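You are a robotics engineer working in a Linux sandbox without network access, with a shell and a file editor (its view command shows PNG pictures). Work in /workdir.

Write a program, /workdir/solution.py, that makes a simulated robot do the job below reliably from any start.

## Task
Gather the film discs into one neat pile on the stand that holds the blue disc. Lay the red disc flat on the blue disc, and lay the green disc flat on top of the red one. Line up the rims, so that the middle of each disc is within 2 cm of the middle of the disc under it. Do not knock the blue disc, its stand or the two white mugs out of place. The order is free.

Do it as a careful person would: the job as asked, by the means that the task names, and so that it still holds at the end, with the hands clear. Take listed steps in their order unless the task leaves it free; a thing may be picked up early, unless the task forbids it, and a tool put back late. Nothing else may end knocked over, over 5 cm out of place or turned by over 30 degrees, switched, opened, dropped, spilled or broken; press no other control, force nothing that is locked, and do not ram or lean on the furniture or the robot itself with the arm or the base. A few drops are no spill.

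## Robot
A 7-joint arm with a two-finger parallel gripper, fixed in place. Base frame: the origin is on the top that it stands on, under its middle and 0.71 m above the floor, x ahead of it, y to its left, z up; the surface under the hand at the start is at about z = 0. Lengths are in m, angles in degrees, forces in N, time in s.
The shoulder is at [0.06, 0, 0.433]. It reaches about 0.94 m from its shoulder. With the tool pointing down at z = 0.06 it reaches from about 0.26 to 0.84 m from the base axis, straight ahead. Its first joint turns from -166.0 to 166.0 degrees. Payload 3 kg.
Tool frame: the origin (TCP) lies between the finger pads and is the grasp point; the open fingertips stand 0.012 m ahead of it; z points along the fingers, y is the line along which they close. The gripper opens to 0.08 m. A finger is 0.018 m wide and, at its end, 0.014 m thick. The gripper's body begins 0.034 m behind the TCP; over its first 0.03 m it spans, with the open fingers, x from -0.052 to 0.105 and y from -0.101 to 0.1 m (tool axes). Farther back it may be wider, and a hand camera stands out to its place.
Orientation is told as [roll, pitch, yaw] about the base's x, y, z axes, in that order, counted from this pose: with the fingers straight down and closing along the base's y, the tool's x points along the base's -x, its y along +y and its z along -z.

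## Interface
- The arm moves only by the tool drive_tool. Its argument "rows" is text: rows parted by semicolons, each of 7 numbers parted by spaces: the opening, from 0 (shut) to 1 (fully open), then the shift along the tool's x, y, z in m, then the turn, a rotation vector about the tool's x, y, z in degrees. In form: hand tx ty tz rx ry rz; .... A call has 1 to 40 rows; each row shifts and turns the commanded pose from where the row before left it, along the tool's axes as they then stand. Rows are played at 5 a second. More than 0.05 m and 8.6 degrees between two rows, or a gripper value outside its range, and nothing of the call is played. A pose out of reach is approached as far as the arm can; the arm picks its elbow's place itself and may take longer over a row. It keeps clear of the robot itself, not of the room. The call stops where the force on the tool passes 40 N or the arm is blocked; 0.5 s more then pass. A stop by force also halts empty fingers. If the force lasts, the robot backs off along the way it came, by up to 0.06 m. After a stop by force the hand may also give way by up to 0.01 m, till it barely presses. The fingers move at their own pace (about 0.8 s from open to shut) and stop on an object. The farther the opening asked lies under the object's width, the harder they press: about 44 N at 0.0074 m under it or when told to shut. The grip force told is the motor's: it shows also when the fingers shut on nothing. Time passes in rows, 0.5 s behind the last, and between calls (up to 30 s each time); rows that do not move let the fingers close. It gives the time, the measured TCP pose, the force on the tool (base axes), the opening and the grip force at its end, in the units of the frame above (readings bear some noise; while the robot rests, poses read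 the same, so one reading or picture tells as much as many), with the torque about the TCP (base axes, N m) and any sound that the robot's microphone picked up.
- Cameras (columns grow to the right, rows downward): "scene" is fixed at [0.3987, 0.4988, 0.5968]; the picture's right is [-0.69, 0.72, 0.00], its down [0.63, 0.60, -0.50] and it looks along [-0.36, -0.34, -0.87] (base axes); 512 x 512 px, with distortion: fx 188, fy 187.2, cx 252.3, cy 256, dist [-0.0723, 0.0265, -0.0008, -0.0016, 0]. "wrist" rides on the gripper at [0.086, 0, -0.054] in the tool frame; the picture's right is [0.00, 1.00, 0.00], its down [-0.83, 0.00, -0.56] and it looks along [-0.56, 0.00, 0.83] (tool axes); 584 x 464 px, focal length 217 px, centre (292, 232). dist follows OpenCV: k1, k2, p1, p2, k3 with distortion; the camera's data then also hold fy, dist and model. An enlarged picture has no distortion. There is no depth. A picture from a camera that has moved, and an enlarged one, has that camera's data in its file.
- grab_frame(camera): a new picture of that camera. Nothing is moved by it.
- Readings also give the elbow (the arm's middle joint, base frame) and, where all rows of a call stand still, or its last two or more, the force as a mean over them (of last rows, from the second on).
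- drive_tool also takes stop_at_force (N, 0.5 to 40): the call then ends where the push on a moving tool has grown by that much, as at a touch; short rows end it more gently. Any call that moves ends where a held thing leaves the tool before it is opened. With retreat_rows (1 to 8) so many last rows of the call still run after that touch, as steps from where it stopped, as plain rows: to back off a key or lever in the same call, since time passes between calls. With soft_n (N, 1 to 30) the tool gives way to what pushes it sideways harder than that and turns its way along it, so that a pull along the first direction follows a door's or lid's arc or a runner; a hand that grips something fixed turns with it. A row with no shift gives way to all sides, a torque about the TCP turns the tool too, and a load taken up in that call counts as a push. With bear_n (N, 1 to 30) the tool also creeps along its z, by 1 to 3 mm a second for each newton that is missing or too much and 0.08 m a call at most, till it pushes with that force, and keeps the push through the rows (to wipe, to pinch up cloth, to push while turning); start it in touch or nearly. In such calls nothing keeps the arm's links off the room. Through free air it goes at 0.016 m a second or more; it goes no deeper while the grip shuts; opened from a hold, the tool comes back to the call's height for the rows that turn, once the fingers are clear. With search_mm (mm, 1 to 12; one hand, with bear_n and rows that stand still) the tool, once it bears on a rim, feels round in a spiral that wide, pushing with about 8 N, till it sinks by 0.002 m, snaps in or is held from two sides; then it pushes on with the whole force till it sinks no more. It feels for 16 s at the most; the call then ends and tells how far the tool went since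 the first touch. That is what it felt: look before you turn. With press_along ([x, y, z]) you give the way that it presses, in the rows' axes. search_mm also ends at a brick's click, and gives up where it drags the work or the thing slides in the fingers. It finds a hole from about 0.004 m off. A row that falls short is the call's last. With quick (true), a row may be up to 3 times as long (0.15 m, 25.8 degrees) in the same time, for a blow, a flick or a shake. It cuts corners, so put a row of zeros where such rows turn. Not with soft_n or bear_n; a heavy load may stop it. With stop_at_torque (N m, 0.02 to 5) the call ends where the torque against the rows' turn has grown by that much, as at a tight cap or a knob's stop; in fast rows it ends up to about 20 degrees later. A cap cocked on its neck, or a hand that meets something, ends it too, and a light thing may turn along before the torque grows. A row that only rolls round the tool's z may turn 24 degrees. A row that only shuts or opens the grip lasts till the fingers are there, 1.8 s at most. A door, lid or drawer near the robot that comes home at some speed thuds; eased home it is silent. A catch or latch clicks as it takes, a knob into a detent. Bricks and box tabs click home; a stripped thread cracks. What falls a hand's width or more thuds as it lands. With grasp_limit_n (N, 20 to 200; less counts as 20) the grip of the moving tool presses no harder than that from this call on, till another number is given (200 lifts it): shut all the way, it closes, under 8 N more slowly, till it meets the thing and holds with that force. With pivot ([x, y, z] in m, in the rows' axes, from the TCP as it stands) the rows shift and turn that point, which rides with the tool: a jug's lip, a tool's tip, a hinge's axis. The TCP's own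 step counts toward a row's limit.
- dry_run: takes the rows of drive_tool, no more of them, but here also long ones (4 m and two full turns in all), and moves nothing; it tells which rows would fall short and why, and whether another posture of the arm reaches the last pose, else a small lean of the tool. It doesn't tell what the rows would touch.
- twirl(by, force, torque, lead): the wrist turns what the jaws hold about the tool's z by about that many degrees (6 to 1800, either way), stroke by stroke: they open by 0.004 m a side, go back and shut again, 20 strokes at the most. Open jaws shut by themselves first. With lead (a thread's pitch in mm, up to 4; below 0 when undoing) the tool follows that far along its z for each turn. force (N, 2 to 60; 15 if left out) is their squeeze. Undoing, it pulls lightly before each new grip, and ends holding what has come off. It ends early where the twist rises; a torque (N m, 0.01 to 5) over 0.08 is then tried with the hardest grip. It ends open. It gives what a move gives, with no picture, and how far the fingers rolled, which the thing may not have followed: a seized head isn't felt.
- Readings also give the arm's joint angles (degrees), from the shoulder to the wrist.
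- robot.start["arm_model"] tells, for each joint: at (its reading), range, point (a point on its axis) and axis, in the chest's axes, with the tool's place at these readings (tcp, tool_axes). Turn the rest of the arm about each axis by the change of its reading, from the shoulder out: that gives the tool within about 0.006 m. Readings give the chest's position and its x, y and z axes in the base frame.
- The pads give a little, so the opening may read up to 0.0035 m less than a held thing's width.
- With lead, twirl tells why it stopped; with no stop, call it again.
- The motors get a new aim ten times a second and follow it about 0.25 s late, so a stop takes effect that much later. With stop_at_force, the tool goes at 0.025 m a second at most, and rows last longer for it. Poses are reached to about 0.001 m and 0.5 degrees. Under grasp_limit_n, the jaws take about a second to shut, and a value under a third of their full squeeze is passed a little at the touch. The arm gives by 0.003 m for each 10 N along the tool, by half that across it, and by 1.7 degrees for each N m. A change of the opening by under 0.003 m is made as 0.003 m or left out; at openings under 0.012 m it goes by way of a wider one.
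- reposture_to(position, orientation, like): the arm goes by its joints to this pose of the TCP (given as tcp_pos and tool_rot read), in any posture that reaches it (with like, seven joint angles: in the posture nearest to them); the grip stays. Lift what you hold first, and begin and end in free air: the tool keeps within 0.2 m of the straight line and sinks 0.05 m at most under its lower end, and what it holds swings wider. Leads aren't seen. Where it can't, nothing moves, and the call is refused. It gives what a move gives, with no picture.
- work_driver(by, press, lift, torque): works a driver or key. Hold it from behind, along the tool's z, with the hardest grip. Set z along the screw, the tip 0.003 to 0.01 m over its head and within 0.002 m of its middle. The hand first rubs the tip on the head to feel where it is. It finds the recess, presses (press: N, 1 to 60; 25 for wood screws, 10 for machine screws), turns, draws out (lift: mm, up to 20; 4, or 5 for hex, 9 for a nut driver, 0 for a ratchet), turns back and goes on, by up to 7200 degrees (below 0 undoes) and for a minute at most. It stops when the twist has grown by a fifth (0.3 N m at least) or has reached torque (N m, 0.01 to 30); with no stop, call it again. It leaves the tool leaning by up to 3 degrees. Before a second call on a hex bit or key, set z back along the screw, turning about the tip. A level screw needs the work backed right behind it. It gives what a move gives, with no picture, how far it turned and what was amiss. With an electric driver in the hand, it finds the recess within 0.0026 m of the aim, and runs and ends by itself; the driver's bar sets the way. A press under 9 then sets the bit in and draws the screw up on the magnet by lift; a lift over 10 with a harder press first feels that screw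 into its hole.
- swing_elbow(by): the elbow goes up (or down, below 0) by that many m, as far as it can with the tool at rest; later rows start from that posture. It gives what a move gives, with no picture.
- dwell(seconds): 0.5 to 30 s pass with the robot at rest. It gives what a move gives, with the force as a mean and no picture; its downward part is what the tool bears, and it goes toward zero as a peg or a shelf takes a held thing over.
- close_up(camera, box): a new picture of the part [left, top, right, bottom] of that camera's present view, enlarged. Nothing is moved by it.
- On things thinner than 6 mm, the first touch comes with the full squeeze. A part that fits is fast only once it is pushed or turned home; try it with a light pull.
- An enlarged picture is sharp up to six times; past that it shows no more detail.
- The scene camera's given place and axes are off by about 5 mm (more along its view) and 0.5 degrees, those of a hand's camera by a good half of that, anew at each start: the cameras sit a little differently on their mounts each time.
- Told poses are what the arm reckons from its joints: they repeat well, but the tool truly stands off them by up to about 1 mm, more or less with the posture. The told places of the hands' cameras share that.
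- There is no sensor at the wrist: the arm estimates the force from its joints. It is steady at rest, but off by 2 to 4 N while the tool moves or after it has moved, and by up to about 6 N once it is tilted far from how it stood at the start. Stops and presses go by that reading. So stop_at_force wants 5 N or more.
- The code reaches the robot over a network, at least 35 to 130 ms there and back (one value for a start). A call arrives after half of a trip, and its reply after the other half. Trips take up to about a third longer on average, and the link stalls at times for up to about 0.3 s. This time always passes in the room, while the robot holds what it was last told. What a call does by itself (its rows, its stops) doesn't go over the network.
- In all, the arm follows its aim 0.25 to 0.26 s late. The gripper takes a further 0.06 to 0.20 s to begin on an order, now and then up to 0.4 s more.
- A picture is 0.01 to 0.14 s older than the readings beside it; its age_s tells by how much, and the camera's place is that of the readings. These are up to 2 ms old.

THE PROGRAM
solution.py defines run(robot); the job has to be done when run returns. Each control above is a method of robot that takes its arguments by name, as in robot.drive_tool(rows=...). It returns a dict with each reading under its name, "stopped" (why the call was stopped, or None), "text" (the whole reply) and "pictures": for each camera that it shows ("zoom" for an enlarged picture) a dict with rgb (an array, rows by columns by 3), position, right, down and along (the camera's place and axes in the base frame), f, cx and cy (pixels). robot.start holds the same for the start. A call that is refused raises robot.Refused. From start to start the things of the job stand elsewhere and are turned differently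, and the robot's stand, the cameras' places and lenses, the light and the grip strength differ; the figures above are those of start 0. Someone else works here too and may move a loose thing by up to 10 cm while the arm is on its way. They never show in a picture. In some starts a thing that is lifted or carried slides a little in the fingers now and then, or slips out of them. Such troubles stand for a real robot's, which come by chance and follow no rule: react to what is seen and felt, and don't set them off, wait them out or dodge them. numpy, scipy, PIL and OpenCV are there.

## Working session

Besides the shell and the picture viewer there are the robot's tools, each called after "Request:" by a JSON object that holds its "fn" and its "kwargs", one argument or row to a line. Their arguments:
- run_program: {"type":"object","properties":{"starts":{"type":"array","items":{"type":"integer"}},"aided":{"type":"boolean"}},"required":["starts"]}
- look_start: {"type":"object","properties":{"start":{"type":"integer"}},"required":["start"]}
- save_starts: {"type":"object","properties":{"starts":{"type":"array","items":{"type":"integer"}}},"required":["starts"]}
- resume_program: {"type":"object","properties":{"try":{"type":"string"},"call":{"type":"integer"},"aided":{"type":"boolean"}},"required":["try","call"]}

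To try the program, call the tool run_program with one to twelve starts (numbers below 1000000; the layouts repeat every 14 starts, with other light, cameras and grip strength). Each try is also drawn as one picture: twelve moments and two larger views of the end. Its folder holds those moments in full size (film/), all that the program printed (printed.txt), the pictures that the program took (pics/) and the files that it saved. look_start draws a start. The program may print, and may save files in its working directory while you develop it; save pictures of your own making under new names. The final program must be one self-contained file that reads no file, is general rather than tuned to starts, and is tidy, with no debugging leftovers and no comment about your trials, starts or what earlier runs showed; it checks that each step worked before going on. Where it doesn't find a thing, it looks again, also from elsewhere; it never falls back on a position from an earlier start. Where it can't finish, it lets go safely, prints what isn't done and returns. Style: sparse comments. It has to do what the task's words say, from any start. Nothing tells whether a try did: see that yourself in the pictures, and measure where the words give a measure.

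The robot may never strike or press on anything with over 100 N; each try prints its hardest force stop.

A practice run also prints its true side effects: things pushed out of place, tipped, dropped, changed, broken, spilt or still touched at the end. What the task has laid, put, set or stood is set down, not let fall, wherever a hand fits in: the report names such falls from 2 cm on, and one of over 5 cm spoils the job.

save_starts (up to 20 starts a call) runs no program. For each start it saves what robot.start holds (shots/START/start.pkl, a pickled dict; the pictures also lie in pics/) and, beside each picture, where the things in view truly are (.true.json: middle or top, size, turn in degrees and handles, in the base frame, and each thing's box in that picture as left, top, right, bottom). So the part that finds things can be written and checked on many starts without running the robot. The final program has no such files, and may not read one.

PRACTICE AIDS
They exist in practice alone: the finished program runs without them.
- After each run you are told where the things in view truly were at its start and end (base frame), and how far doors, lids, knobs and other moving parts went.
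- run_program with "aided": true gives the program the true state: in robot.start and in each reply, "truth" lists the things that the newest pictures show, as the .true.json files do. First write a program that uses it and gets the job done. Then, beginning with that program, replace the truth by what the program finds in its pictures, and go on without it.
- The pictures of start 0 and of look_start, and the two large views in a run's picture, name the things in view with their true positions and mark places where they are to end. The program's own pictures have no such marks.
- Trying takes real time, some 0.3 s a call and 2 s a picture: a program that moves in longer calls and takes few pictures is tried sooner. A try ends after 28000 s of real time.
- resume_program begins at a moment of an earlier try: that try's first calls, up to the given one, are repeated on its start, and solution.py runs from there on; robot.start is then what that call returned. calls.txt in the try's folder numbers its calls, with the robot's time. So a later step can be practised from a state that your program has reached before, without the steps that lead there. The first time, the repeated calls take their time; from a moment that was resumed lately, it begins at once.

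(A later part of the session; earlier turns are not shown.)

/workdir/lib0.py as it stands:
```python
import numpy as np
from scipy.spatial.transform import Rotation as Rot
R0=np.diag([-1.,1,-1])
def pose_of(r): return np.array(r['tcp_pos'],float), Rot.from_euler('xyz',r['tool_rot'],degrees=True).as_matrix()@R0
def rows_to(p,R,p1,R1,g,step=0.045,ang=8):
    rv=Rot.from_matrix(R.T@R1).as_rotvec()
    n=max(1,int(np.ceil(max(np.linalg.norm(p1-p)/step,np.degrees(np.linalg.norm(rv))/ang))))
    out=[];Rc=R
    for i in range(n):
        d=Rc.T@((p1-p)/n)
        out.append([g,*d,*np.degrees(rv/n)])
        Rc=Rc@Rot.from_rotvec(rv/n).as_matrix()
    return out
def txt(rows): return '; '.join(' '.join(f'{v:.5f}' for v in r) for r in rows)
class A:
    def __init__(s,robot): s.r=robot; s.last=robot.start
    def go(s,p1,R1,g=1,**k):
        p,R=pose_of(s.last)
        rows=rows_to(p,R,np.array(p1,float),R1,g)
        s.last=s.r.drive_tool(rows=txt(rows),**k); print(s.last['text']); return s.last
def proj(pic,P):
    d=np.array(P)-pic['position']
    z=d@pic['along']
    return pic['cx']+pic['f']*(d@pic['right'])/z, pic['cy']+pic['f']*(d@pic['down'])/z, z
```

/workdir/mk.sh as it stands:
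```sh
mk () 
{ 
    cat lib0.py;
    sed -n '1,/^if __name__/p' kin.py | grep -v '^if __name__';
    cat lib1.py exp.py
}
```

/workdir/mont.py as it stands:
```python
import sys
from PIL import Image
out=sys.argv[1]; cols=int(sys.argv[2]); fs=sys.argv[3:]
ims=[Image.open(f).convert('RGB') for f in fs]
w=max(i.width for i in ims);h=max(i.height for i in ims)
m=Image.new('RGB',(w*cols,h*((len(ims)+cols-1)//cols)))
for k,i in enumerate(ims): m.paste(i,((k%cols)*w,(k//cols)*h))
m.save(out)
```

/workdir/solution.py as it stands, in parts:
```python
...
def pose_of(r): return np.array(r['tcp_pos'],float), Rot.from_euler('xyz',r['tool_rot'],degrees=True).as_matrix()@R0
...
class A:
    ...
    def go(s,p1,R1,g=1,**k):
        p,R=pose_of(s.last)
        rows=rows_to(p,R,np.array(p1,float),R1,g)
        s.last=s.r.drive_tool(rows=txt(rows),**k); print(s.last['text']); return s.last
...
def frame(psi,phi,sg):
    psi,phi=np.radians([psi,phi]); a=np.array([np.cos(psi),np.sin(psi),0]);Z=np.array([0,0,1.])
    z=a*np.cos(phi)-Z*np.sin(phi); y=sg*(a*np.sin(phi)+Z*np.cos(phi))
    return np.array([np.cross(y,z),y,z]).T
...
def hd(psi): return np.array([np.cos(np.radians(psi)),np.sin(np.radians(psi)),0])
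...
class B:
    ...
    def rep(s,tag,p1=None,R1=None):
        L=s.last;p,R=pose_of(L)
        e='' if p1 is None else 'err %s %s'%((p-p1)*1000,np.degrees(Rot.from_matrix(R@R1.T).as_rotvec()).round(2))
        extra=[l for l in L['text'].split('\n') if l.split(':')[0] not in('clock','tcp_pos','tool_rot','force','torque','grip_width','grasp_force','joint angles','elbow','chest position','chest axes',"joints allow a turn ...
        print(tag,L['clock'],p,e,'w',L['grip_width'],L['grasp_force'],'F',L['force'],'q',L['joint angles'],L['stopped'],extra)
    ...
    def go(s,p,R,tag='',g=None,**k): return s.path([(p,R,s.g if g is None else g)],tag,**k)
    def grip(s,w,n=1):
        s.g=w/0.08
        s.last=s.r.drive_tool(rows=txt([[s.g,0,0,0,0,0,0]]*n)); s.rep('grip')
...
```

Request:
{"fn": "run_program", "kwargs": {
  "starts": [0],
  "aided": true
}}

```text
start 0: the program ran to its end; ended at 38 s after 61 calls; force stops 0; side effects: disc doesn't lie flat; picture: runs/005_start0/film.png
truly, at the start (base frame, m): film disc middle [0.039, 0.535, 0.096], turned -45.0 degrees; film disc middle [0.438, 0.552, 0.023], turned -45.0 degrees; film disc middle [0.516, 0.262, 0.096], turned -45.0 degrees; mug middle [0.052, 0.547, 0.048], turned 45.0 degrees
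truly, at the end (base frame, m): film disc middle [0.451, 0.554, 0.033], turned -66.0 degrees; film disc middle [0.438, 0.552, 0.023], turned -44.0 degrees; film disc middle [0.516, 0.262, 0.096], turned -45.0 degrees; first disc stand middle [0.438, 0.552, 0.017], turned -45.0 degrees; mug middle [0.529, 0.275, 0.048], turned 45.0 degrees
6.0 tilt 11 [0.019, 0.047]
       film disc [0.438, 0.552, 0.023] yaw -44.0 tilt 0 [0.022, 0.024]
       first disc stand [0.438, 0.552, 0.017] yaw -45.0 tilt 0 [0.0, 0.034]
low 30.2 [0.4044 0.5461 0.0706] err [ 0.7131  0.1503 -0.4007] [-0.02  0.1   0.4 ] w 0.0701 0.1 F [1.7, 0.4, -0.1] q [53.8, 50.4, 8.6, 103.8, -102.4, 38.6, 50.3] None []
       film disc [0.451, 0.554, 0.033] yaw -66.0 tilt 11 [0.019, 0.047]
       film disc [0.438, 0.552, 0.023] yaw -44.0 tilt 0 [0.022, 0.024]
       first disc stand [0.438, 0.552, 0.017] yaw -45.0 tilt 0 [0.0, 0.034]
low 31.7 [0.3993 0.5454 0.0677] err [-0.687   0.1027  0.0843] [-0.02  0.1  -0.1 ] w 0.0701 0.0 F [1.4, 0.4, -0.3] q [54.2, 50.6, 8.7, 104.1, -102.1, 39.3, 50.9] None []
       film disc [0.451, 0.554, 0.033] yaw -66.0 tilt 11 [0.019, 0.047]
       film disc [0.438, 0.552, 0.023] yaw -44.0 tilt 0 [0.022, 0.024]
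       first disc stand [0.438, 0.552, 0.017] yaw -45.0 tilt 0 [0.0, 0.034]
low 33.0 [0.3968 0.5443 0.0662] err [ 0.0297 -0.4301 -0.0785] [-0.02  0.1  -0.1 ] w 0.0701 0.1 F [1.6, 0.4, -0.9] q [54.4, 50.6, 8.8, 104.3, -102.3, 39.4, 51.3] None []
       film disc [0.451, 0.554, 0.033] yaw -66.0 tilt 11 [0.019, 0.047]
       film disc [0.438, 0.552, 0.023] yaw -44.0 tilt 0 [0.022, 0.024]
       first disc stand [0.438, 0.552, 0.017] yaw -45.0 tilt 0 [0.0, 0.034]
low 34.2 [0.3942 0.5448 0.0674] err [0.3769 0.5896 0.381 ] [-0.02  0.1  -0.1 ] w 0.0701 0.0 F [0.9, 0.3, -0.7] q [54.5, 50.3, 8.9, 104.6, -102.2, 39.6, 51.4] None []
       film disc [0.451, 0.554, 0.033] yaw -66.0 tilt 11 [0.019, 0.047]
       film disc [0.438, 0.552, 0.023] yaw -44.0 tilt 0 [0.022, 0.024]
       first disc stand [0.438, 0.552, 0.017] yaw -45.0 tilt 0 [0.0, 0.034]
low 36.1 [0.3879 0.5429 0.0728] err [-0.3521 -0.3281  0.1241] [-0.02  0.1  -0.1 ] w 0.0701 0.0 F [0.2, 0.1, -0.8] q [54.7, 49.1, 9.1, 106.1, -101.9, 39.9, 51.7] None []
       film disc [0.451, 0.554, 0.033] yaw -66.0 tilt 11 [0.019, 0.047]
       film disc [0.438, 0.552, 0.023] yaw -44.0 tilt 0 [0.022, 0.024]
       first disc stand [0.438, 0.552, 0.017] yaw -45.0 tilt 0 [0.0, 0.034]
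away 37.4 [0.3578 0.5373 0.1222] err [-0.5558 -0.3906 -0.6   ] [ 0.37 -0.34  0.5 ] w 0.0701 0.0 F [0.5, 1.3, -0.4] q [55.5, 40.3, 11.0, 114.0, -99.0, 41.3, 50.8] None []
       film disc [0.451, 0.554, 0.033] yaw -66.0 tilt 11 [0.019, 0.047]
       film disc [0.438, 0.552, 0.023] yaw -44.0 tilt 0 [0.022, 0.024]
       first disc stand [0.438, 0.552, 0.017] yaw -45.0 tilt 0 [0.0, 0.034]
```

```bash
cd /workdir; grep -v -e 'stand' -e 'mug' -e '0.438, 0.552, 0.023\] yaw -45.0 tilt 0 ' runs/005_start0/printed.txt | cut -c1-200 | head -42; python mont.py m.png 4 $(ls runs/005_start0/pics/*zoom.png | head -16); python -c "
from PIL import Image
i=Image.open('m.png'); i.resize((i.width*2//3,i.height*2//3)).save('m.png')"
```

```text
high 4.6 [-0.0531  0.482   0.2149] err [ 0.2046  0.2921 -0.09  ] [ 0.  -0.   0.1] w 0.08 0.1 F [-0.3, 1.0, 0.7] q [98.0, 35.5, 29.0, 128.1, -90.4, 97.6, 70.5] None []
pre 5.9 [-0.0533  0.4811  0.1153] err [ 0.0046 -0.6079  0.31  ] [ 0.22  0.01 -0.  ] w 0.06 0.0 F [-0.6, 1.3, 0.4] q [101.6, 51.3, 24.4, 119.5, -94.5, 99.2, 77.4] None []
       film disc [0.039, 0.535, 0.096] yaw -45.0 tilt 0 [0.095, 0.097]
in 7.5 [-0.0103  0.5069  0.1154] err [-0.2967  0.1921  0.41  ] [0.04 0.14 0.1 ] w 0.06 0.0 F [-0.3, 1.6, 0.0] q [98.2, 50.0, 21.5, 120.3, -99.0, 95.3, 76.2] None []
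       film disc [0.039, 0.535, 0.096] yaw -45.0 tilt 0 [0.095, 0.097]
grip 9.0 [-0.0104  0.5067  0.1153]  w 0.03 0.1 F [-0.6, 1.5, -0.2] q [98.2, 50.0, 21.5, 120.3, -98.9, 95.3, 76.3] None ['mean force: [-0.41, 1.68, -0.09]']
       film disc [0.04, 0.535, 0.098] yaw -45.0 tilt 3 [0.094, 0.102]
grip 10.9 [-0.0104  0.5067  0.1153]  w 0.0011 44.6 F [-0.4, 1.7, -0.1] q [98.2, 50.0, 21.5, 120.3, -99.0, 95.3, 76.3] None ['mean force: [-0.39, 1.68, -0.07]']
       film disc [0.041, 0.536, 0.105] yaw -45.0 tilt 9 [0.093, 0.117]
lift 12.5 [-0.01    0.5067  0.1947] err [ 0.0033 -0.0079 -0.29  ] [-0.48 -0.16 -0.2 ] w 0.0011 44.6 F [-0.5, 1.7, 0.2] q [95.7, 37.4, 24.6, 127.2, -95.5, 94.0, 70.6] None []
       film disc [0.042, 0.535, 0.185] yaw -46.0 tilt 9 [0.173, 0.196]
       film disc [0.042, 0.535, 0.184] yaw -46.0 tilt 9 [0.173, 0.196]
over 15.9 [0.393  0.5435 0.2048] err [ 0.4893 -0.479  -0.2   ] [ 0.3   0.05 -0.1 ] w 0.0011 44.3 F [0.5, 0.6, -1.3] q [60.4, 32.6, 7.0, 116.5, -103.4, 50.6, 53.7] None []
       film disc [0.444, 0.552, 0.174] yaw -67.0 tilt 30 [0.138, 0.21]
near 17.6 [0.3922 0.5446 0.1049] err [-0.3107  0.621  -0.1   ] [ 0.33 -0.15 -0.1 ] w 0.0011 44.3 F [0.6, 1.4, -1.0] q [61.6, 46.7, 6.2, 109.3, -109.3, 53.1, 62.0] None []
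       film disc [0.443, 0.553, 0.074] yaw -67.0 tilt 30 [0.038, 0.11]
down 19.3 [0.392  0.5438 0.0849] err [-0.5107 -0.179  -0.1   ] [-0.31  0.05  0.3 ] w 0.0011 43.9 F [-0.1, 1.0, 0.2] q [61.7, 49.5, 6.0, 107.5, -110.2, 53.1, 62.4] None []
       film disc [0.443, 0.552, 0.054] yaw -67.0 tilt 30 [0.018, 0.09]
       film disc [0.438, 0.552, 0.023] yaw -44.0 tilt 0 [0.022, 0.024]
grip 20.6 [0.3919 0.5438 0.0849]  w 0.0202 0.0 F [0.2, 0.7, -1.0] q [61.7, 49.5, 6.0, 107.5, -110.2, 53.2, 62.5] None ['mean force: [0.15, 0.58, -1.0]']
       film disc [0.441, 0.552, 0.05] yaw -66.0 tilt 26 [0.019, 0.081]
       film disc [0.438, 0.552, 0.023] yaw -44.0 tilt 0 [0.022, 0.024]
grip 22.0 [0.3919 0.5438 0.0848]  w 0.0401 0.1 F [0.1, 0.6, -1.0] q [61.7, 49.5, 6.0, 107.5, -110.2, 53.2, 62.5] None ['mean force: [0.16, 0.6, -1.03]']
       film disc [0.439, 0.552, 0.045] yaw -66.0 tilt 21 [0.02, 0.071]
       film disc [0.438, 0.552, 0.023] yaw -44.0 tilt 0 [0.022, 0.024]
rot 23.9 [0.3968 0.5442 0.0771] err [ 0.2352 -0.4939 -0.0035] [ 0.03 -0.2  -0.2 ] w 0.0401 0.0 F [0.2, 0.5, -0.4] q [56.8, 49.4, 7.8, 105.8, -105.3, 43.9, 55.5] None []
       film disc [0.444, 0.552, 0.041] yaw -66.0 tilt 18 [0.018, 0.063]
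       film disc [0.438, 0.552, 0.023] yaw -44.0 tilt 0 [0.022, 0.024]
rot 25.4 [0.3978 0.5457 0.0764] err [0.0844 0.8032 0.6039] [-0.02  0.1  -0.1 ] w 0.0401 0.1 F [0.1, 0.1, 0.3] q [54.2, 49.3, 9.0, 105.0, -101.4, 39.3, 50.2] None []
       film disc [0.449, 0.553, 0.037] yaw -66.0 tilt 16 [0.017, 0.058]
       film disc [0.438, 0.552, 0.023] yaw -44.0 tilt 0 [0.022, 0.024]
grip 26.9 [0.3979 0.5452 0.0762]  w 0.0701 0.0 F [0.0, 0.4, 0.3] q [54.2, 49.3, 8.9, 105.0, -101.5, 39.3, 50.4] None ['mean force: [-0.01, 0.4, 0.31]']
       film disc [0.451, 0.554, 0.033] yaw -66.0 tilt 11 [0.019, 0.047]
       film disc [0.438, 0.552, 0.023] yaw -44.0 tilt 0 [0.022, 0.024]
low 28.9 [0.4074 0.5468 0.0721] err [ 0.1405  0.2204 -0.1839] [-0.02  0.1  -0.1 ] w 0.0701 0.1 F [1.3, 0.4, 0.4] q [53.7, 50.5, 8.6, 103.4, -101.7, 38.8, 49.7] None []
       film disc [0.451, 0.554, 0.033] yaw -66.0 tilt 11 [0.019, 0.047]
       film disc [0.438, 0.552, 0.023] yaw -44.0 tilt 0 [0.022, 0.024]
low 30.2 [0.4044 0.5461 0.0706] err [ 0.7131  0.1503 -0.4007] [-0.02  0.1   0.4 ] w 0.0701 0.1 F [1.7, 0.4, -0.1] q [53.8, 50.4, 8.6, 103.8, -102.4, 38.6, 50.3] None []
       film disc [0.451, 0.554, 0.033] yaw -66.0 tilt 11 [0.019, 0.047]
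       film disc [0.438, 0.552, 0.023] yaw -44.0 tilt 0 [0.022, 0.024]
low 31.7 [0.3993 0.5454 0.0677] err [-0.687   0.1027  0.0843] [-0.02  0.1  -0.1 ] w 0.0701 0.0 F [1.4, 0.4, -0.3] q [54.2, 50.6, 8.7, 104.1, -102.1, 39.3, 50.9] None []
       film disc [0.451, 0.554, 0.033] yaw -66.0 tilt 11 [0.019, 0.047]
```

View /workdir/m.png

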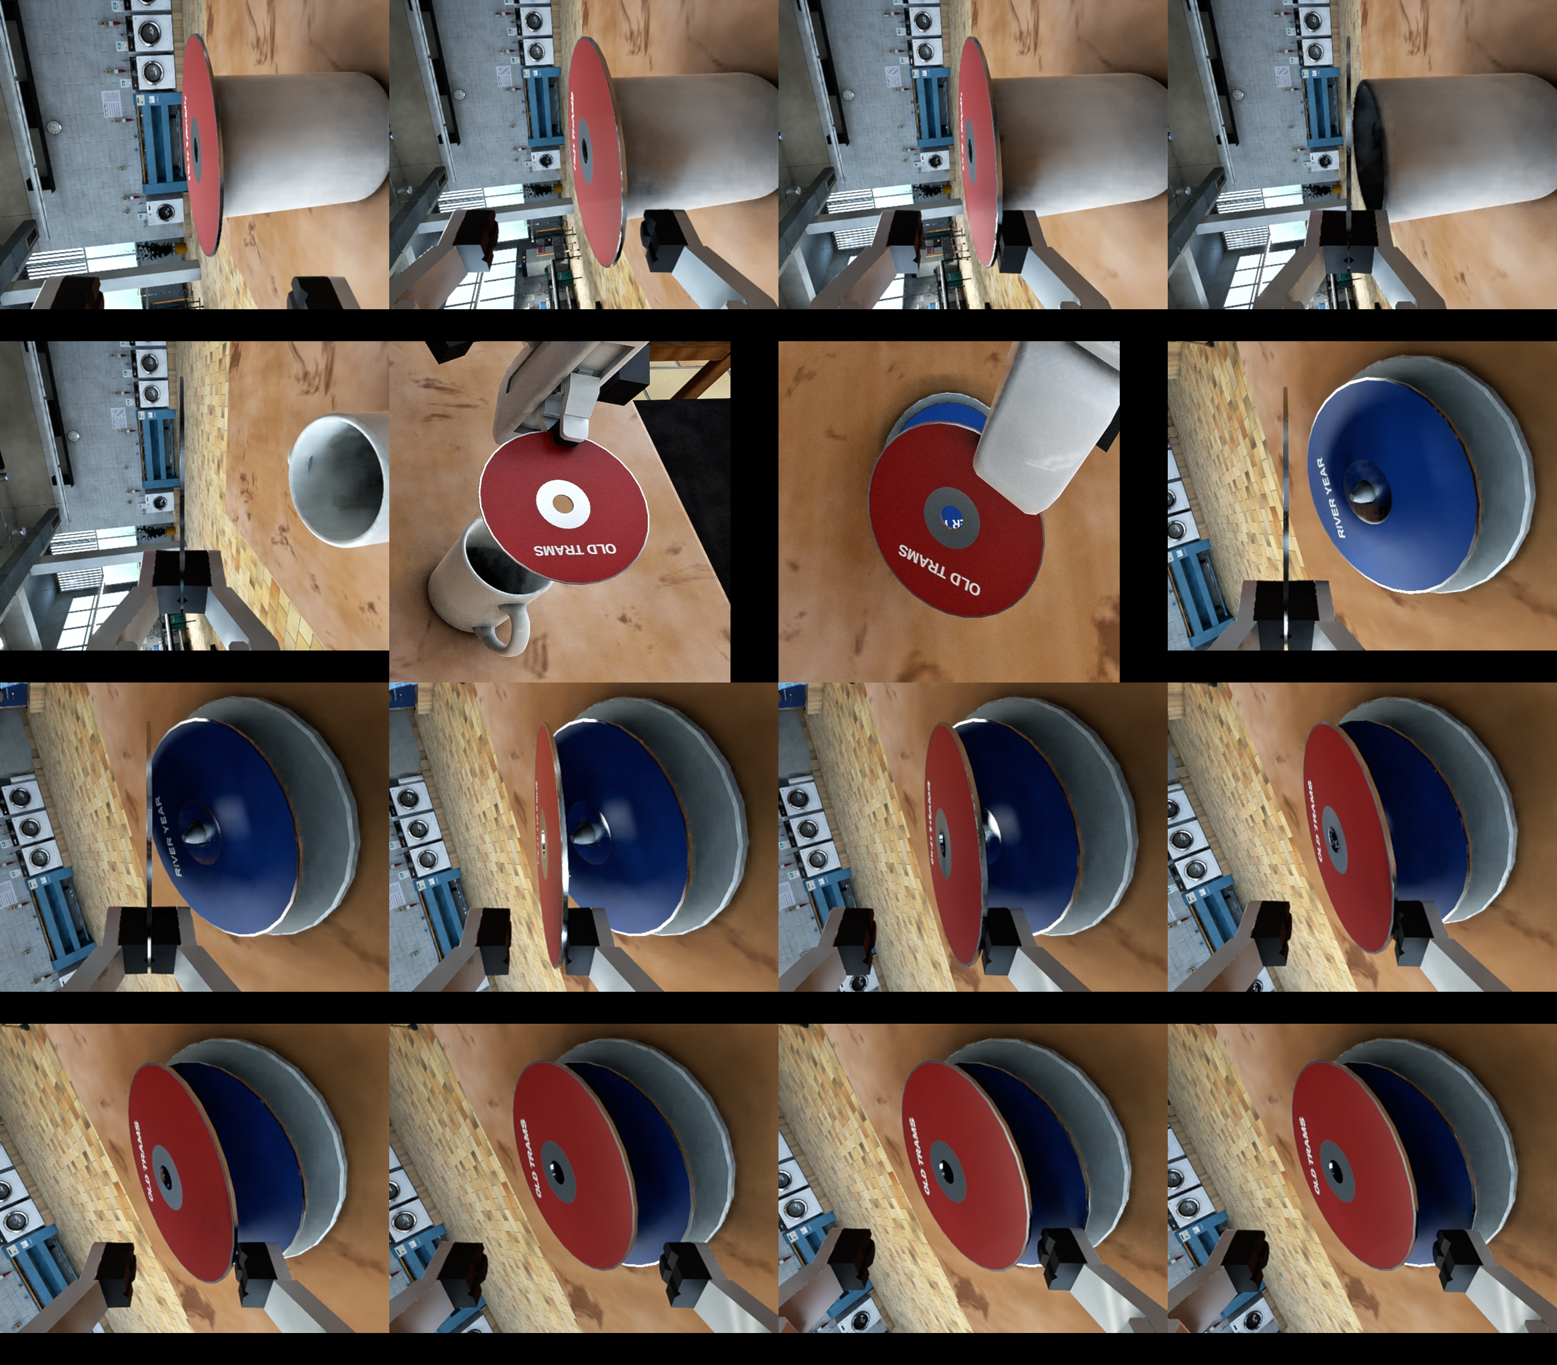

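```bash
cd /workdir; sed -n 14,24p runs/005_start0/calls.txt; cat > exp.py <<'E'
def run(robot):
    robot.start['arm_model']={'at':[0]*7,'range':[[0,1]]*7,'point':[[0,0,0]]*7,'axis':[[0,0,1.]]*7,'tcp':[0,0,0],'tool_axes':np.eye(3)}
    a=B(robot); a.g=0
    S=np.array([0.438,0.552,0.024])
    sg=-1; rg=0.060
    psi=10; h=hd(psi); th=30
    def T():
        r=robot.close_up(camera='wrist',box=[150,100,450,340])
        for t in r['truth']:
            c=np.array(t['centre'])
            if t['name']=='film disc' and np.linalg.norm(c-S)<0.1:
                p,R=pose_of(a.last); al=np.radians(t['tilt'])
                E=c-0.06*(h*np.cos(al)-Z*np.sin(al))
                print('      x %.1f lat %.1f z %.1f tilt %d far %.1f  edge in tool'%((c-S)@h*1000,(c-S)@hd(psi+90)*1000,(c-S)[2]*1000,t['tilt'],(c-S)@h*1000+60*np.cos(al)),(R.T@(E-p)*1000).round(1))
    R=frame(psi,th,sg)
    F=S+0.047*h+0.002*Z
    pp=F-R[:,2]*(0.06+rg)
    a.go(pp+0.02*Z,R,'near',step=0.02)
    a.go(pp,R,'down',step=0.005);T()
    a.grip(0.03);T()
    a.grip(0.05);T()
    def sh(dx,dl,dz):
        p,R=pose_of(a.last); a.go(p+h*dx+hd(psi+90)*dl+Z*dz,R,'shift %s'%[dx,dl,dz],step=0.002);T()
    sh(0.006,0,0)
    sh(-0.006,0,0)
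    sh(0.006,0,0)
    sh(0,0.008,0)
    sh(0,-0.008,0)
    robot.dwell(seconds=10);T()
    a.grip(0.08);T()
    sh(0.005,0,0)
    sh(0.005,0,0)
    sh(0,0,-0.004)
    sh(-0.003,0,-0.002)
    sh(-0.003,0,0)
    sh(-0.003,0,0)
    sh(-0.003,0,0)
    sh(-0.003,0,0)
    sh(-0.01,0,0)
E
. mk.sh; mk > solution.py
```

```text
14 12.5 s drive_tool
15 12.7 s grab_frame
16 12.8 s close_up
17 12.9 s close_up
18 15.9 s drive_tool
19 16.0 s close_up
20 17.6 s drive_tool
21 17.8 s grab_frame
22 17.9 s close_up
23 19.3 s drive_tool
24 19.4 s grab_frame
```

Request:
{"fn": "resume_program", "kwargs": {
  "try": "runs/005_start0",
  "call": 18,
  "aided": true
}}

```text
start 0: the program ran to its end; ended at 53 s after 39 calls; force stops 0; side effects: disc doesn't lie flat; picture: runs/006_start0/film.png
truly, at the start (base frame, m): film disc middle [0.039, 0.535, 0.096], turned -45.0 degrees; film disc middle [0.438, 0.552, 0.023], turned -45.0 degrees; film disc middle [0.516, 0.262, 0.096], turned -45.0 degrees; mug middle [0.052, 0.547, 0.048], turned 45.0 degrees
truly, at the end (base frame, m): film disc middle [0.446, 0.555, 0.033], turned -69.0 degrees; film disc middle [0.438, 0.552, 0.023], turned -45.0 degrees; film disc middle [0.516, 0.262, 0.096], turned -45.0 degrees; first disc stand middle [0.438, 0.552, 0.017], turned -45.0 degrees; mug middle [0.529, 0.275, 0.048], turned 45.0 degrees; mug middle [0.052, 0.547, 0.048], turned 45.0 degrees
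[-0.  -0.   0.1] w 0.08 0.1 F [-0.6, -0.5, -0.6] q [61.4, 49.5, 6.0, 107.1, -110.2, 52.8, 62.0] None []
      x 7.4 lat 1.7 z 10.0 tilt 10 far 66.5  edge in tool [-1.8 41.4 12.1]
      x 0.0 lat 0.0 z -1.0 tilt 0 far 60.0  edge in tool [-0.2 64.1 15.6]
shift [0, 0, -0.004] 45.7 [0.3972 0.5455 0.0826] err [0.  0.5 0.3] [0. 0. 0.] w 0.08 0.0 F [-0.2, 0.6, 0.5] q [61.4, 50.1, 5.9, 106.6, -110.4, 52.8, 62.2] None []
      x 8.4 lat 1.6 z 10.0 tilt 10 far 67.5  edge in tool [-1.1 37.7 11. ]
      x 0.0 lat 0.0 z -1.0 tilt 0 far 60.0  edge in tool [ 0.3 60.9 13.7]
shift [-0.003, 0, -0.002] 46.8 [0.3943 0.5443 0.08  ] err [ 0.0544 -0.6791 -0.6   ] [0. 0. 0.] w 0.08 0.0 F [0.5, 0.3, 0.5] q [61.6, 50.3, 6.0, 106.8, -110.5, 53.1, 62.6] None []
      x 8.4 lat 1.6 z 9.0 tilt 10 far 67.5  edge in tool [-1.8 34.8 12.9]
      x 0.0 lat 0.0 z -1.0 tilt 0 far 60.0  edge in tool [-0.4 57.1 15.1]
shift [-0.003, 0, 0] 48.0 [0.3915 0.5444 0.0801] err [0.1544 0.6209 0.1   ] [0. 0. 0.] w 0.08 0.1 F [0.4, 0.2, 0.4] q [61.7, 50.2, 6.1, 107.1, -110.3, 53.3, 62.7] None []
      x 8.4 lat 1.6 z 9.0 tilt 10 far 67.5  edge in tool [-1.2 33.5 15.3]
      x 0.0 lat 0.0 z -1.0 tilt 0 far 60.0  edge in tool [ 0.2 55.9 17.5]
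shift [-0.003, 0, 0] 49.1 [0.3883 0.5434 0.08  ] err [-0.2456 -0.4791 -0.1   ] [0. 0. 0.] w 0.08 0.1 F [0.6, 0.5, 0.7] q [61.9, 50.0, 6.2, 107.5, -110.2, 53.5, 62.9] None []
      x 8.4 lat 1.6 z 9.0 tilt 10 far 67.5  edge in tool [-1.6 31.8 18.1]
      x 0.0 lat 0.0 z -1.0 tilt 0 far 60.0  edge in tool [-0.2 54.1 20.3]
shift [-0.003, 0, 0] 50.2 [0.3852 0.5432 0.0805] err [-0.1456  0.3209  0.5   ] [0. 0. 0.] w 0.08 0.0 F [0.2, 1.1, 0.8] q [62.1, 49.8, 6.4, 107.8, -110.1, 53.8, 63.0] None []
      x 8.4 lat 1.6 z 9.0 tilt 10 far 67.5  edge in tool [-1.2 30.7 21.1]
      x 0.0 lat 0.0 z -1.0 tilt 0 far 60.0  edge in tool [ 0.2 53.  23.2]
shift [-0.003, 0, 0] 51.4 [0.3825 0.5425 0.0803] err [ 0.2544 -0.1791 -0.2   ] [0. 0. 0.] w 0.08 0.0 F [0.5, 0.7, 0.8] q [62.3, 49.7, 6.5, 108.2, -110.0, 54.0, 63.2] None []
      x 8.4 lat 1.6 z 9.0 tilt 10 far 67.5  edge in tool [-1.4 29.1 23.4]
      x 0.0 lat 0.0 z -1.0 tilt 0 far 60.0  edge in tool [-0.  51.4 25.5]
shift [-0.01, 0, 0] 53.1 [0.3724 0.5408 0.0804] err [-0.2519  0.0365  0.1   ] [0. 0. 0.] w 0.08 0.1 F [-0.3, 1.0, -0.7] q [62.9, 49.2, 6.8, 109.2, -109.6, 54.7, 63.7] None []
      x 8.4 lat 1.6 z 9.0 tilt 10 far 67.5  edge in tool [-1.3 24.  32.3]
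      x 0.0 lat 0.0 z -1.0 tilt 0 far 60.0  edge in tool [ 0.1 46.4 34.5]
```

```bash
cd /workdir; d=$(ls -d runs/* | tail -1); echo $d; cut -c1-150 $d/printed.txt
```

```text
runs/006_start0
near 17.5 [0.3818 0.5422 0.1054] err [-0.1417  0.0846 -0.6   ] [ 0.33 -0.15 -0.1 ] w 0.0011 43.9 F [0.9, 1.4, -0.8] q [62.2, 46.0, 6.6, 110.6, -108.9,
down 18.9 [0.3822 0.5424 0.0865] err [0.2583 0.2846 0.5   ] [-0.41  0.03  0.3 ] w 0.0011 43.9 F [-0.4, 1.0, -0.8] q [62.3, 48.7, 6.4, 108.8, -109.7, 5
      x -5.1 lat -0.1 z 31.0 tilt 30 far 46.9  edge in tool [0.3 1.5 0.4]
      x 0.0 lat 0.0 z -1.0 tilt 0 far 60.0  edge in tool [-0.2 56.6 28.9]
grip 20.1 [0.3821 0.5424 0.086 ]  w 0.0301 0.1 F [-0.6, 0.9, -0.6] q [62.3, 48.8, 6.4, 108.7, -109.7, 53.9, 62.9] None ['mean force: [-0.51, 0.92, -0.
      x -8.2 lat -0.6 z 24.0 tilt 24 far 46.6  edge in tool [ 0.7 14.9  1.3]
      x 0.0 lat 0.0 z -1.0 tilt 0 far 60.0  edge in tool [-0.1 56.2 28.8]
grip 21.4 [0.3821 0.5424 0.0859]  w 0.0502 0.0 F [-0.4, 0.8, -0.7] q [62.3, 48.8, 6.4, 108.7, -109.7, 53.9, 62.9] None ['mean force: [-0.51, 0.94, -0.
      x -10.2 lat -0.2 z 19.0 tilt 19 far 46.5  edge in tool [ 0.3 25.3  2.9]
      x 0.0 lat 0.0 z -1.0 tilt 0 far 60.0  edge in tool [-0.1 56.1 28.7]
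shift [0.006, 0, 0] 23.0 [0.388  0.5432 0.0862] err [-0.0088 -0.2419  0.3   ] [0. 0. 0.] w 0.0502 0.2 F [-0.6, 0.9, -0.1] q [61.9, 49.0, 6.2, 108.2, -
      x -3.3 lat -1.4 z 19.0 tilt 20 far 53.1  edge in tool [ 1.3 24.1  3.7]
      x 0.0 lat 0.0 z -1.0 tilt 0 far 60.0  edge in tool [-0.4 59.3 23.7]
shift [-0.006, 0, 0] 24.5 [0.3819 0.5421 0.0867] err [-0.1912 -0.0581  0.5   ] [0. 0. 0.] w 0.0502 0.1 F [0.6, 0.9, 0.1] q [62.3, 48.7, 6.4, 108.9, -1
      x -4.3 lat -1.3 z 18.0 tilt 18 far 52.8  edge in tool [ 1.1 24.8  9.3]
      x 0.0 lat 0.0 z -1.0 tilt 0 far 60.0  edge in tool [-0.4 56.6 29.3]
shift [0.006, 0, 0] 26.1 [0.3876 0.5437 0.0871] err [-0.2088  0.5581  0.4   ] [0. 0. 0.] w 0.0502 0.1 F [-0.1, -0.2, 0.1] q [61.9, 49.0, 6.3, 108.1, -
      x 2.0 lat -0.3 z 18.0 tilt 18 far 59.0  edge in tool [ 0.8 25.   9.8]
      x 0.0 lat 0.0 z -1.0 tilt 0 far 60.0  edge in tool [ 0.2 59.9 24.4]
shift [0, 0.008, 0] 27.8 [0.3859 0.5507 0.0859] err [-0.3108 -0.8785 -1.2   ] [-0.02  0.1  -0.1 ] w 0.0502 0.0 F [0.5, -0.2, -0.3] q [62.2, 49.7, 6.5,
      x 6.4 lat 1.9 z 10.0 tilt 10 far 65.5  edge in tool [ 5.6 36.5 19.9]
      x 0.0 lat 0.0 z -1.0 tilt 0 far 60.0  edge in tool [ 7.4 58.7 24.3]
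shift [0, -0.008, 0] 29.6 [0.3875 0.5438 0.0867] err [0.2108 0.9785 0.8   ] [ 0.02 -0.1   0.1 ] w 0.0502 0.1 F [0.1, -0.2, -1.0] q [61.9, 49.0, 6.3, 1
      x 6.4 lat 1.9 z 10.0 tilt 10 far 65.5  edge in tool [-1.4 37.3 19.9]
      x 0.0 lat 0.0 z -1.0 tilt 0 far 60.0  edge in tool [ 0.3 59.5 24.3]
      x 6.4 lat 1.9 z 10.0 tilt 10 far 65.5  edge in tool [-1.4 37.3 19.9]
      x 0.0 lat 0.0 z -1.0 tilt 0 far 60.0  edge in tool [ 0.3 59.5 24.3]
grip 41.6 [0.3875 0.5435 0.0865]  w 0.08 0.0 F [-0.3, -0.1, -1.3] q [61.9, 49.0, 6.3, 108.1, -109.9, 53.5, 62.5] None ['mean force: [-0.19, -0.05, -1.
      x 6.4 lat 1.9 z 10.0 tilt 10 far 65.5  edge in tool [-1.7 37.1 19.9]
      x 0.0 lat 0.0 z -1.0 tilt 0 far 60.0  edge in tool [ 0.  59.3 24.2]
shift [0.005, 0, 0] 43.0 [0.3925 0.5447 0.0865] err [0.076  0.3318 0.    ] [ 0.   0.  -0.1] w 0.08 0.2 F [-0.6, -0.6, -0.5] q [61.6, 49.3, 6.1, 107.5,
      x 6.4 lat 1.9 z 10.0 tilt 10 far 65.5  edge in tool [-1.4 39.7 15.4]
      x 0.0 lat 0.0 z -1.0 tilt 0 far 60.0  edge in tool [ 0.3 61.9 19.8]
shift [0.005, 0, 0] 44.3 [0.3972 0.545  0.0863] err [-0.224  -0.5682 -0.2   ] [-0.  -0.   0.1] w 0.08 0.1 F [-0.6, -0.5, -0.6] q [61.4, 49.5, 6.0, 107
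      x 7.4 lat 1.7 z 10.0 tilt 10 far 66.5  edge in tool [-1.8 41.4 12.1]
      x 0.0 lat 0.0 z -1.0 tilt 0 far 60.0  edge in tool [-0.2 64.1 15.6]
shift [0, 0, -0.004] 45.7 [0.3972 0.5455 0.0826] err [0.  0.5 0.3] [0. 0. 0.] w 0.08 0.0 F [-0.2, 0.6, 0.5] q [61.4, 50.1, 5.9, 106.6, -110.4, 52.8, 6
      x 8.4 lat 1.6 z 10.0 tilt 10 far 67.5  edge in tool [-1.1 37.7 11. ]
      x 0.0 lat 0.0 z -1.0 tilt 0 far 60.0  edge in tool [ 0.3 60.9 13.7]
shift [-0.003, 0, -0.002] 46.8 [0.3943 0.5443 0.08  ] err [ 0.0544 -0.6791 -0.6   ] [0. 0. 0.] w 0.08 0.0 F [0.5, 0.3, 0.5] q [61.6, 50.3, 6.0, 106.8,
      x 8.4 lat 1.6 z 9.0 tilt 10 far 67.5  edge in tool [-1.8 34.8 12.9]
      x 0.0 lat 0.0 z -1.0 tilt 0 far 60.0  edge in tool [-0.4 57.1 15.1]
shift [-0.003, 0, 0] 48.0 [0.3915 0.5444 0.0801] err [0.1544 0.6209 0.1   ] [0. 0. 0.] w 0.08 0.1 F [0.4, 0.2, 0.4] q [61.7, 50.2, 6.1, 107.1, -110.3,
      x 8.4 lat 1.6 z 9.0 tilt 10 far 67.5  edge in tool [-1.2 33.5 15.3]
      x 0.0 lat 0.0 z -1.0 tilt 0 far 60.0  edge in tool [ 0.2 55.9 17.5]
shift [-0.003, 0, 0] 49.1 [0.3883 0.5434 0.08  ] err [-0.2456 -0.4791 -0.1   ] [0. 0. 0.] w 0.08 0.1 F [0.6, 0.5, 0.7] q [61.9, 50.0, 6.2, 107.5, -110
      x 8.4 lat 1.6 z 9.0 tilt 10 far 67.5  edge in tool [-1.6 31.8 18.1]
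      x 0.0 lat 0.0 z -1.0 tilt 0 far 60.0  edge in tool [-0.2 54.1 20.3]
shift [-0.003, 0, 0] 50.2 [0.3852 0.5432 0.0805] err [-0.1456  0.3209  0.5   ] [0. 0. 0.] w 0.08 0.0 F [0.2, 1.1, 0.8] q [62.1, 49.8, 6.4, 107.8, -110
      x 8.4 lat 1.6 z 9.0 tilt 10 far 67.5  edge in tool [-1.2 30.7 21.1]
      x 0.0 lat 0.0 z -1.0 tilt 0 far 60.0  edge in tool [ 0.2 53.  23.2]
shift [-0.003, 0, 0] 51.4 [0.3825 0.5425 0.0803] err [ 0.2544 -0.1791 -0.2   ] [0. 0. 0.] w 0.08 0.0 F [0.5, 0.7, 0.8] q [62.3, 49.7, 6.5, 108.2, -110
      x 8.4 lat 1.6 z 9.0 tilt 10 far 67.5  edge in tool [-1.4 29.1 23.4]
      x 0.0 lat 0.0 z -1.0 tilt 0 far 60.0  edge in tool [-0.  51.4 25.5]
shift [-0.01, 0, 0] 53.1 [0.3724 0.5408 0.0804] err [-0.2519  0.0365  0.1   ] [0. 0. 0.] w 0.08 0.1 F [-0.3, 1.0, -0.7] q [62.9, 49.2, 6.8, 109.2, -10
      x 8.4 lat 1.6 z 9.0 tilt 10 far 67.5  edge in tool [-1.3 24.  32.3]
      x 0.0 lat 0.0 z -1.0 tilt 0 far 60.0  edge in tool [ 0.1 46.4 34.5]
```

```bash
cd /workdir; cat > exp.py <<'E'
def run(robot):
    robot.start['arm_model']={'at':[0]*7,'range':[[0,1]]*7,'point':[[0,0,0]]*7,'axis':[[0,0,1.]]*7,'tcp':[0,0,0],'tool_axes':np.eye(3)}
    a=B(robot); a.g=0
    a.rep=lambda *x: None
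    S=np.array([0.438,0.552,0.024])
    sg=-1; rg=0.060
    psi=10; h=hd(psi); th=30
    def T(tag=''):
        r=robot.close_up(camera='wrist',box=[150,100,450,340])
        for t in r['truth']:
            c=np.array(t['centre'])
            if t['name']=='film disc' and np.linalg.norm(c-S)<0.1 and c[2]>0.0235:
                p,R=pose_of(a.last); al=np.radians(t['tilt'])
                E=c-0.06*(h*np.cos(al)-Z*np.sin(al))
                print(tag,'x %.1f lat %.1f z %.1f tilt %d far %.1f  edge'%((c-S)@h*1000,(c-S)@hd(psi+90)*1000,(c-S)[2]*1000,t['tilt'],(c-S)@h*1000+60*np.cos(al)),(R.T@(E-p)*1000).round(1))
    R=frame(psi,th,sg)
    F=S+0.035*h+0.002*Z
    pp=F-R[:,2]*(0.06+rg)
    a.go(pp+0.02*Z,R,'near',step=0.02)
    a.go(pp,R,'down',step=0.005);T()
    a.grip(0.04);T()
    p,R=pose_of(a.last); E=p+R[:,1]*0.02+R[:,2]*0.002
    for phi in (33,36,38,40,42,44,47):
        R=frame(psi,phi,sg); a.go(E-R[:,1]*0.02-R[:,2]*0.002,R,ang=1); robot.dwell(seconds=2);T(phi)
    a.grip(0.08)
    p,R=pose_of(a.last)
    a.go(p-0.1*h+0.02*Z,R)
    p,R=pose_of(a.last)
    for phi in (30,15):
        R=frame(psi,phi,sg); p[2]=0.12; a.go(p,R)
        r=a.go(p-0.07*Z,R,step=0.003,stop_at_force=5); print(phi,r['text'])
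E
. mk.sh; mk > solution.py
```

```text
(no output)
```

Request:
{"fn": "resume_program", "kwargs": {
  "try": "runs/005_start0",
  "call": 18,
  "aided": true
}}

```text
start 0: the program ran to its end; ended at 61 s after 32 calls; force stops 0; side effects: disc doesn't lie flat; picture: runs/007_start0/film.png
truly, at the start (base frame, m): film disc middle [0.039, 0.535, 0.096], turned -45.0 degrees; film disc middle [0.438, 0.552, 0.023], turned -45.0 degrees; film disc middle [0.516, 0.262, 0.096], turned -45.0 degrees; mug middle [0.052, 0.547, 0.048], turned 45.0 degrees
truly, at the end (base frame, m): film disc middle [0.425, 0.548, 0.033], turned -66.0 degrees; film disc middle [0.439, 0.552, 0.023], turned -45.0 degrees; film disc middle [0.516, 0.262, 0.096], turned -45.0 degrees; first disc stand middle [0.438, 0.552, 0.017], turned -45.0 degrees; mug middle [0.052, 0.547, 0.048], turned 45.0 degrees; mug middle [0.529, 0.275, 0.048], turned 45.0 degrees
 x -17.4 lat -1.0 z 31.0 tilt 30 far 34.5  edge [0.8 0.7 0.2]
 x -21.5 lat -1.3 z 22.0 tilt 21 far 34.5  edge [ 0.9 19.8  1.9]
33 x -17.6 lat -2.0 z 21.0 tilt 21 far 38.4  edge [ 1.7 18.7  5.9]
36 x -16.6 lat -2.1 z 20.0 tilt 20 far 39.8  edge [ 0.9 19.7  7. ]
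38 x -14.5 lat -1.5 z 19.0 tilt 20 far 41.9  edge [ 1.4 19.1 10. ]
40 x -13.5 lat -1.7 z 18.0 tilt 19 far 43.2  edge [ 1.3 19.3 11.4]
42 x -13.5 lat -1.7 z 9.0 tilt 11 far 45.4  edge [ 0.8 33.8 20.8]
44 x -13.5 lat -1.7 z 9.0 tilt 11 far 45.4  edge [ 1.5 33.2 21.4]
47 x -13.5 lat -1.7 z 9.0 tilt 11 far 45.4  edge [ 2.1 30.8 23.2]
30 clock: 56.8
tcp_pos: [0.2737, 0.5219, 0.0661]
tool_rot: [-59.6, 0.1, 99.9]
force: [0.7, 0.0, -0.3]
torque: [0.24, 0.11, -0.04]
grip_width: 0.08
grasp_force: 0.1
joint angles: [68.7, 48.1, 11.4, 116.3, -104.5, 62.3, 69.3]
elbow: [0.15, 0.2752, 0.5838]
joints allow a turn about the tool's z of: [50.0, -280.0]
chest position: [0.0001, 0.0001, 0.4329]
chest axes: [[1.0, 0.0, 0.0], [0.0, 1.0, 0.0], [0.0, 0.0, 1.0]]
stopped in row 20: the force on the tool changed by as much as was asked; the commanded pose now lies on the row's line, as far along as the tool got
15 clock: 61.2
tcp_pos: [0.2754, 0.5234, 0.0874]
tool_rot: [-75.3, 0.1, 100.0]
force: [0.5, 0.4, -1.1]
torque: [0.2, 0.02, -0.11]
grip_width: 0.08
grasp_force: 0.1
joint angles: [75.8, 50.5, 9.0, 115.6, -105.5, 77.8, 73.8]
elbow: [0.1201, 0.2899, 0.571]
joints allow a turn about the tool's z of: [40.0, -280.0]
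chest position: [0.0001, 0.0001, 0.4329]
chest axes: [[1.0, 0.0, 0.0], [0.0, 1.0, 0.0], [0.0, 0.0, 1.0]]
stopped in row 13: the force on the tool changed by as much as was asked; the commanded pose now lies on the row's line, as far along as the tool got
```

```bash
cd /workdir; cat > exp.py <<'E'
def wrap(a): return (a+180)%360-180
def bearing(p): return np.degrees(np.arctan2(p[1],p[0]-0.06))
def run(robot):
    a=B(robot); rep=a.rep
    def rep2(tag,*x):
        L=a.last
        if L['stopped'] or 'reach' in L['text'] or 'sound' in L['text'] or 'heard' in L['text']: rep(tag,*x)
    a.rep=rep2
    def things():
        out=[]
        for cam in('scene','wrist'):
            for t in robot.grab_frame(camera=cam)['truth']:
                if not any(t['centre']==o['centre'] for o in out): out.append(t)
        return out
    def disc(P,th=None):
        d=[t for t in (th or things()) if t['name']=='film disc']
        return min(d,key=lambda t:np.linalg.norm(np.array(t['centre'])-P))
    D=[np.array(t['centre']) for t in robot.start['truth'] if t['name']=='film disc']
    S=min(D,key=lambda c:c[2]); Cs=sorted([c for c in D if c[2]>0.05],key=lambda c:c[0])
    print(S,Cs)
    for n,C in enumerate(Cs):
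        sg=-1 if n==0 else 1
        b=bearing(C); psi=np.clip(45,b-55,b-35) if sg<0 else np.clip(45,b+35,b+55)
        if n==0 and np.hypot(*C[:2])<0.6: psi=b-55
        h=hd(psi); rg=0.056; phi=8
        a.go(C-0.08*h+0.2*Z,frame(psi,90,sg),'down',g=1)
        a.go(C-0.11*h+0.12*Z,frame(psi,phi,sg),'tilt')
        C1=np.array(disc(C)['centre'])
        if np.linalg.norm(C1-C)>0.002: print('MOVED',n,C,C1,a.last['clock']); C=C1
        R=frame(psi,phi,sg)
        pg=C+0.057*h-R[:,2]*(0.057+rg)+0.001*Z
        a.go(pg-0.04*h,R,'pre',g=0.06/0.08)
        C1=np.array(disc(C)['centre'])
        if np.linalg.norm(C1-C)>0.002: print('MOVED LATE',n,C,C1,a.last['clock']); C=C1; pg=C+0.057*h-R[:,2]*(0.057+rg)+0.001*Z
        a.go(pg,R,'in',step=0.015)
        a.grip(0.0,3)
        def inhand(tag):
            p,R=pose_of(a.last); t=disc(p+0.058*R[:,2])
            v=R.T@(np.array(t['centre'])-p)*1000
            print(n,tag,a.last['clock'],v.round(1),t['tilt'],a.last['grip_width'],t['centre'] if abs(v[1])>4 else '')
            return abs(v[1])<4,v/1000
        inhand('grasp')
        a.go(pg+0.08*Z,R,'lift',step=0.02); ok,v=inhand('lift')
        if not ok: return
        psi=bearing(S)+sg*45; h=hd(psi); th=29; R=frame(psi,th,sg)
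        a.go(S+0.047*h-R[:,2]*(0.06+rg)+0.12*Z,R,'over'); ok,v=inhand('over')
        if not ok: return
        S1=np.array(disc(S)['centre'])
        if np.linalg.norm((S1-S)[:2])>0.003: print('MOVED stand',S,S1)
        S=S1
        pp=S+0.003*Z+0.048*h-R[:,2]*0.06-R@(v*[1,0,1])
        a.go(pp+0.02*Z,R,'near',step=0.02); ok,v=inhand('near')
        if not ok: return
        pp=S+0.003*Z+0.048*h-R[:,2]*0.06-R@(v*[1,0,1])
        a.go(pp,R,'down',step=0.005)
        def T(tag=''):
            t=disc(S+0.012*Z+0.02*Z);c=np.array(t['centre'])
            p,R=pose_of(a.last); al=np.radians(t['tilt'])
            E=c-0.06*(h*np.cos(al)-Z*np.sin(al)); x,l=(c-S)@h,(c-S)@hd(psi+90)
            print(n,tag,'x %.1f lat %.1f z %.1f tilt %d far %.1f  edge'%(x*1000,l*1000,(c-S)[2]*1000,t['tilt'],x*1000+60*np.cos(al)),(R.T@(E-p)*1000).round(1),p[2])
            return x,l
        def sh(dx,dl,dz):
            p,R=pose_of(a.last); a.go(p+h*dx+hd(psi+90)*dl+Z*dz,R,'shift',step=0.002)
        a.grip(0.06); x,l=T('open60')
        sh(max(0,-0.004-x),-l,0); T('push')
        a.grip(0.08); x,l=T('open80')
        sh(max(0,-0.0015-x),-l,-0.003); T('push')
        p,R=pose_of(a.last); dz=p[2]-0.0725
        sh(-dz*0.5,0,-dz); T('low')
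        sh(-0.02,0,0); T('out')
        p,R=pose_of(a.last)
        a.go(p-0.02*h+0.15*Z,R,'away')
        a.go(S-0.1*h+0.25*Z,frame(psi,90,sg),'up')
        S=np.array(disc(S+0.01*Z)['centre'])
E
. mk.sh; mk > solution.py
```

```text
(no output)
```

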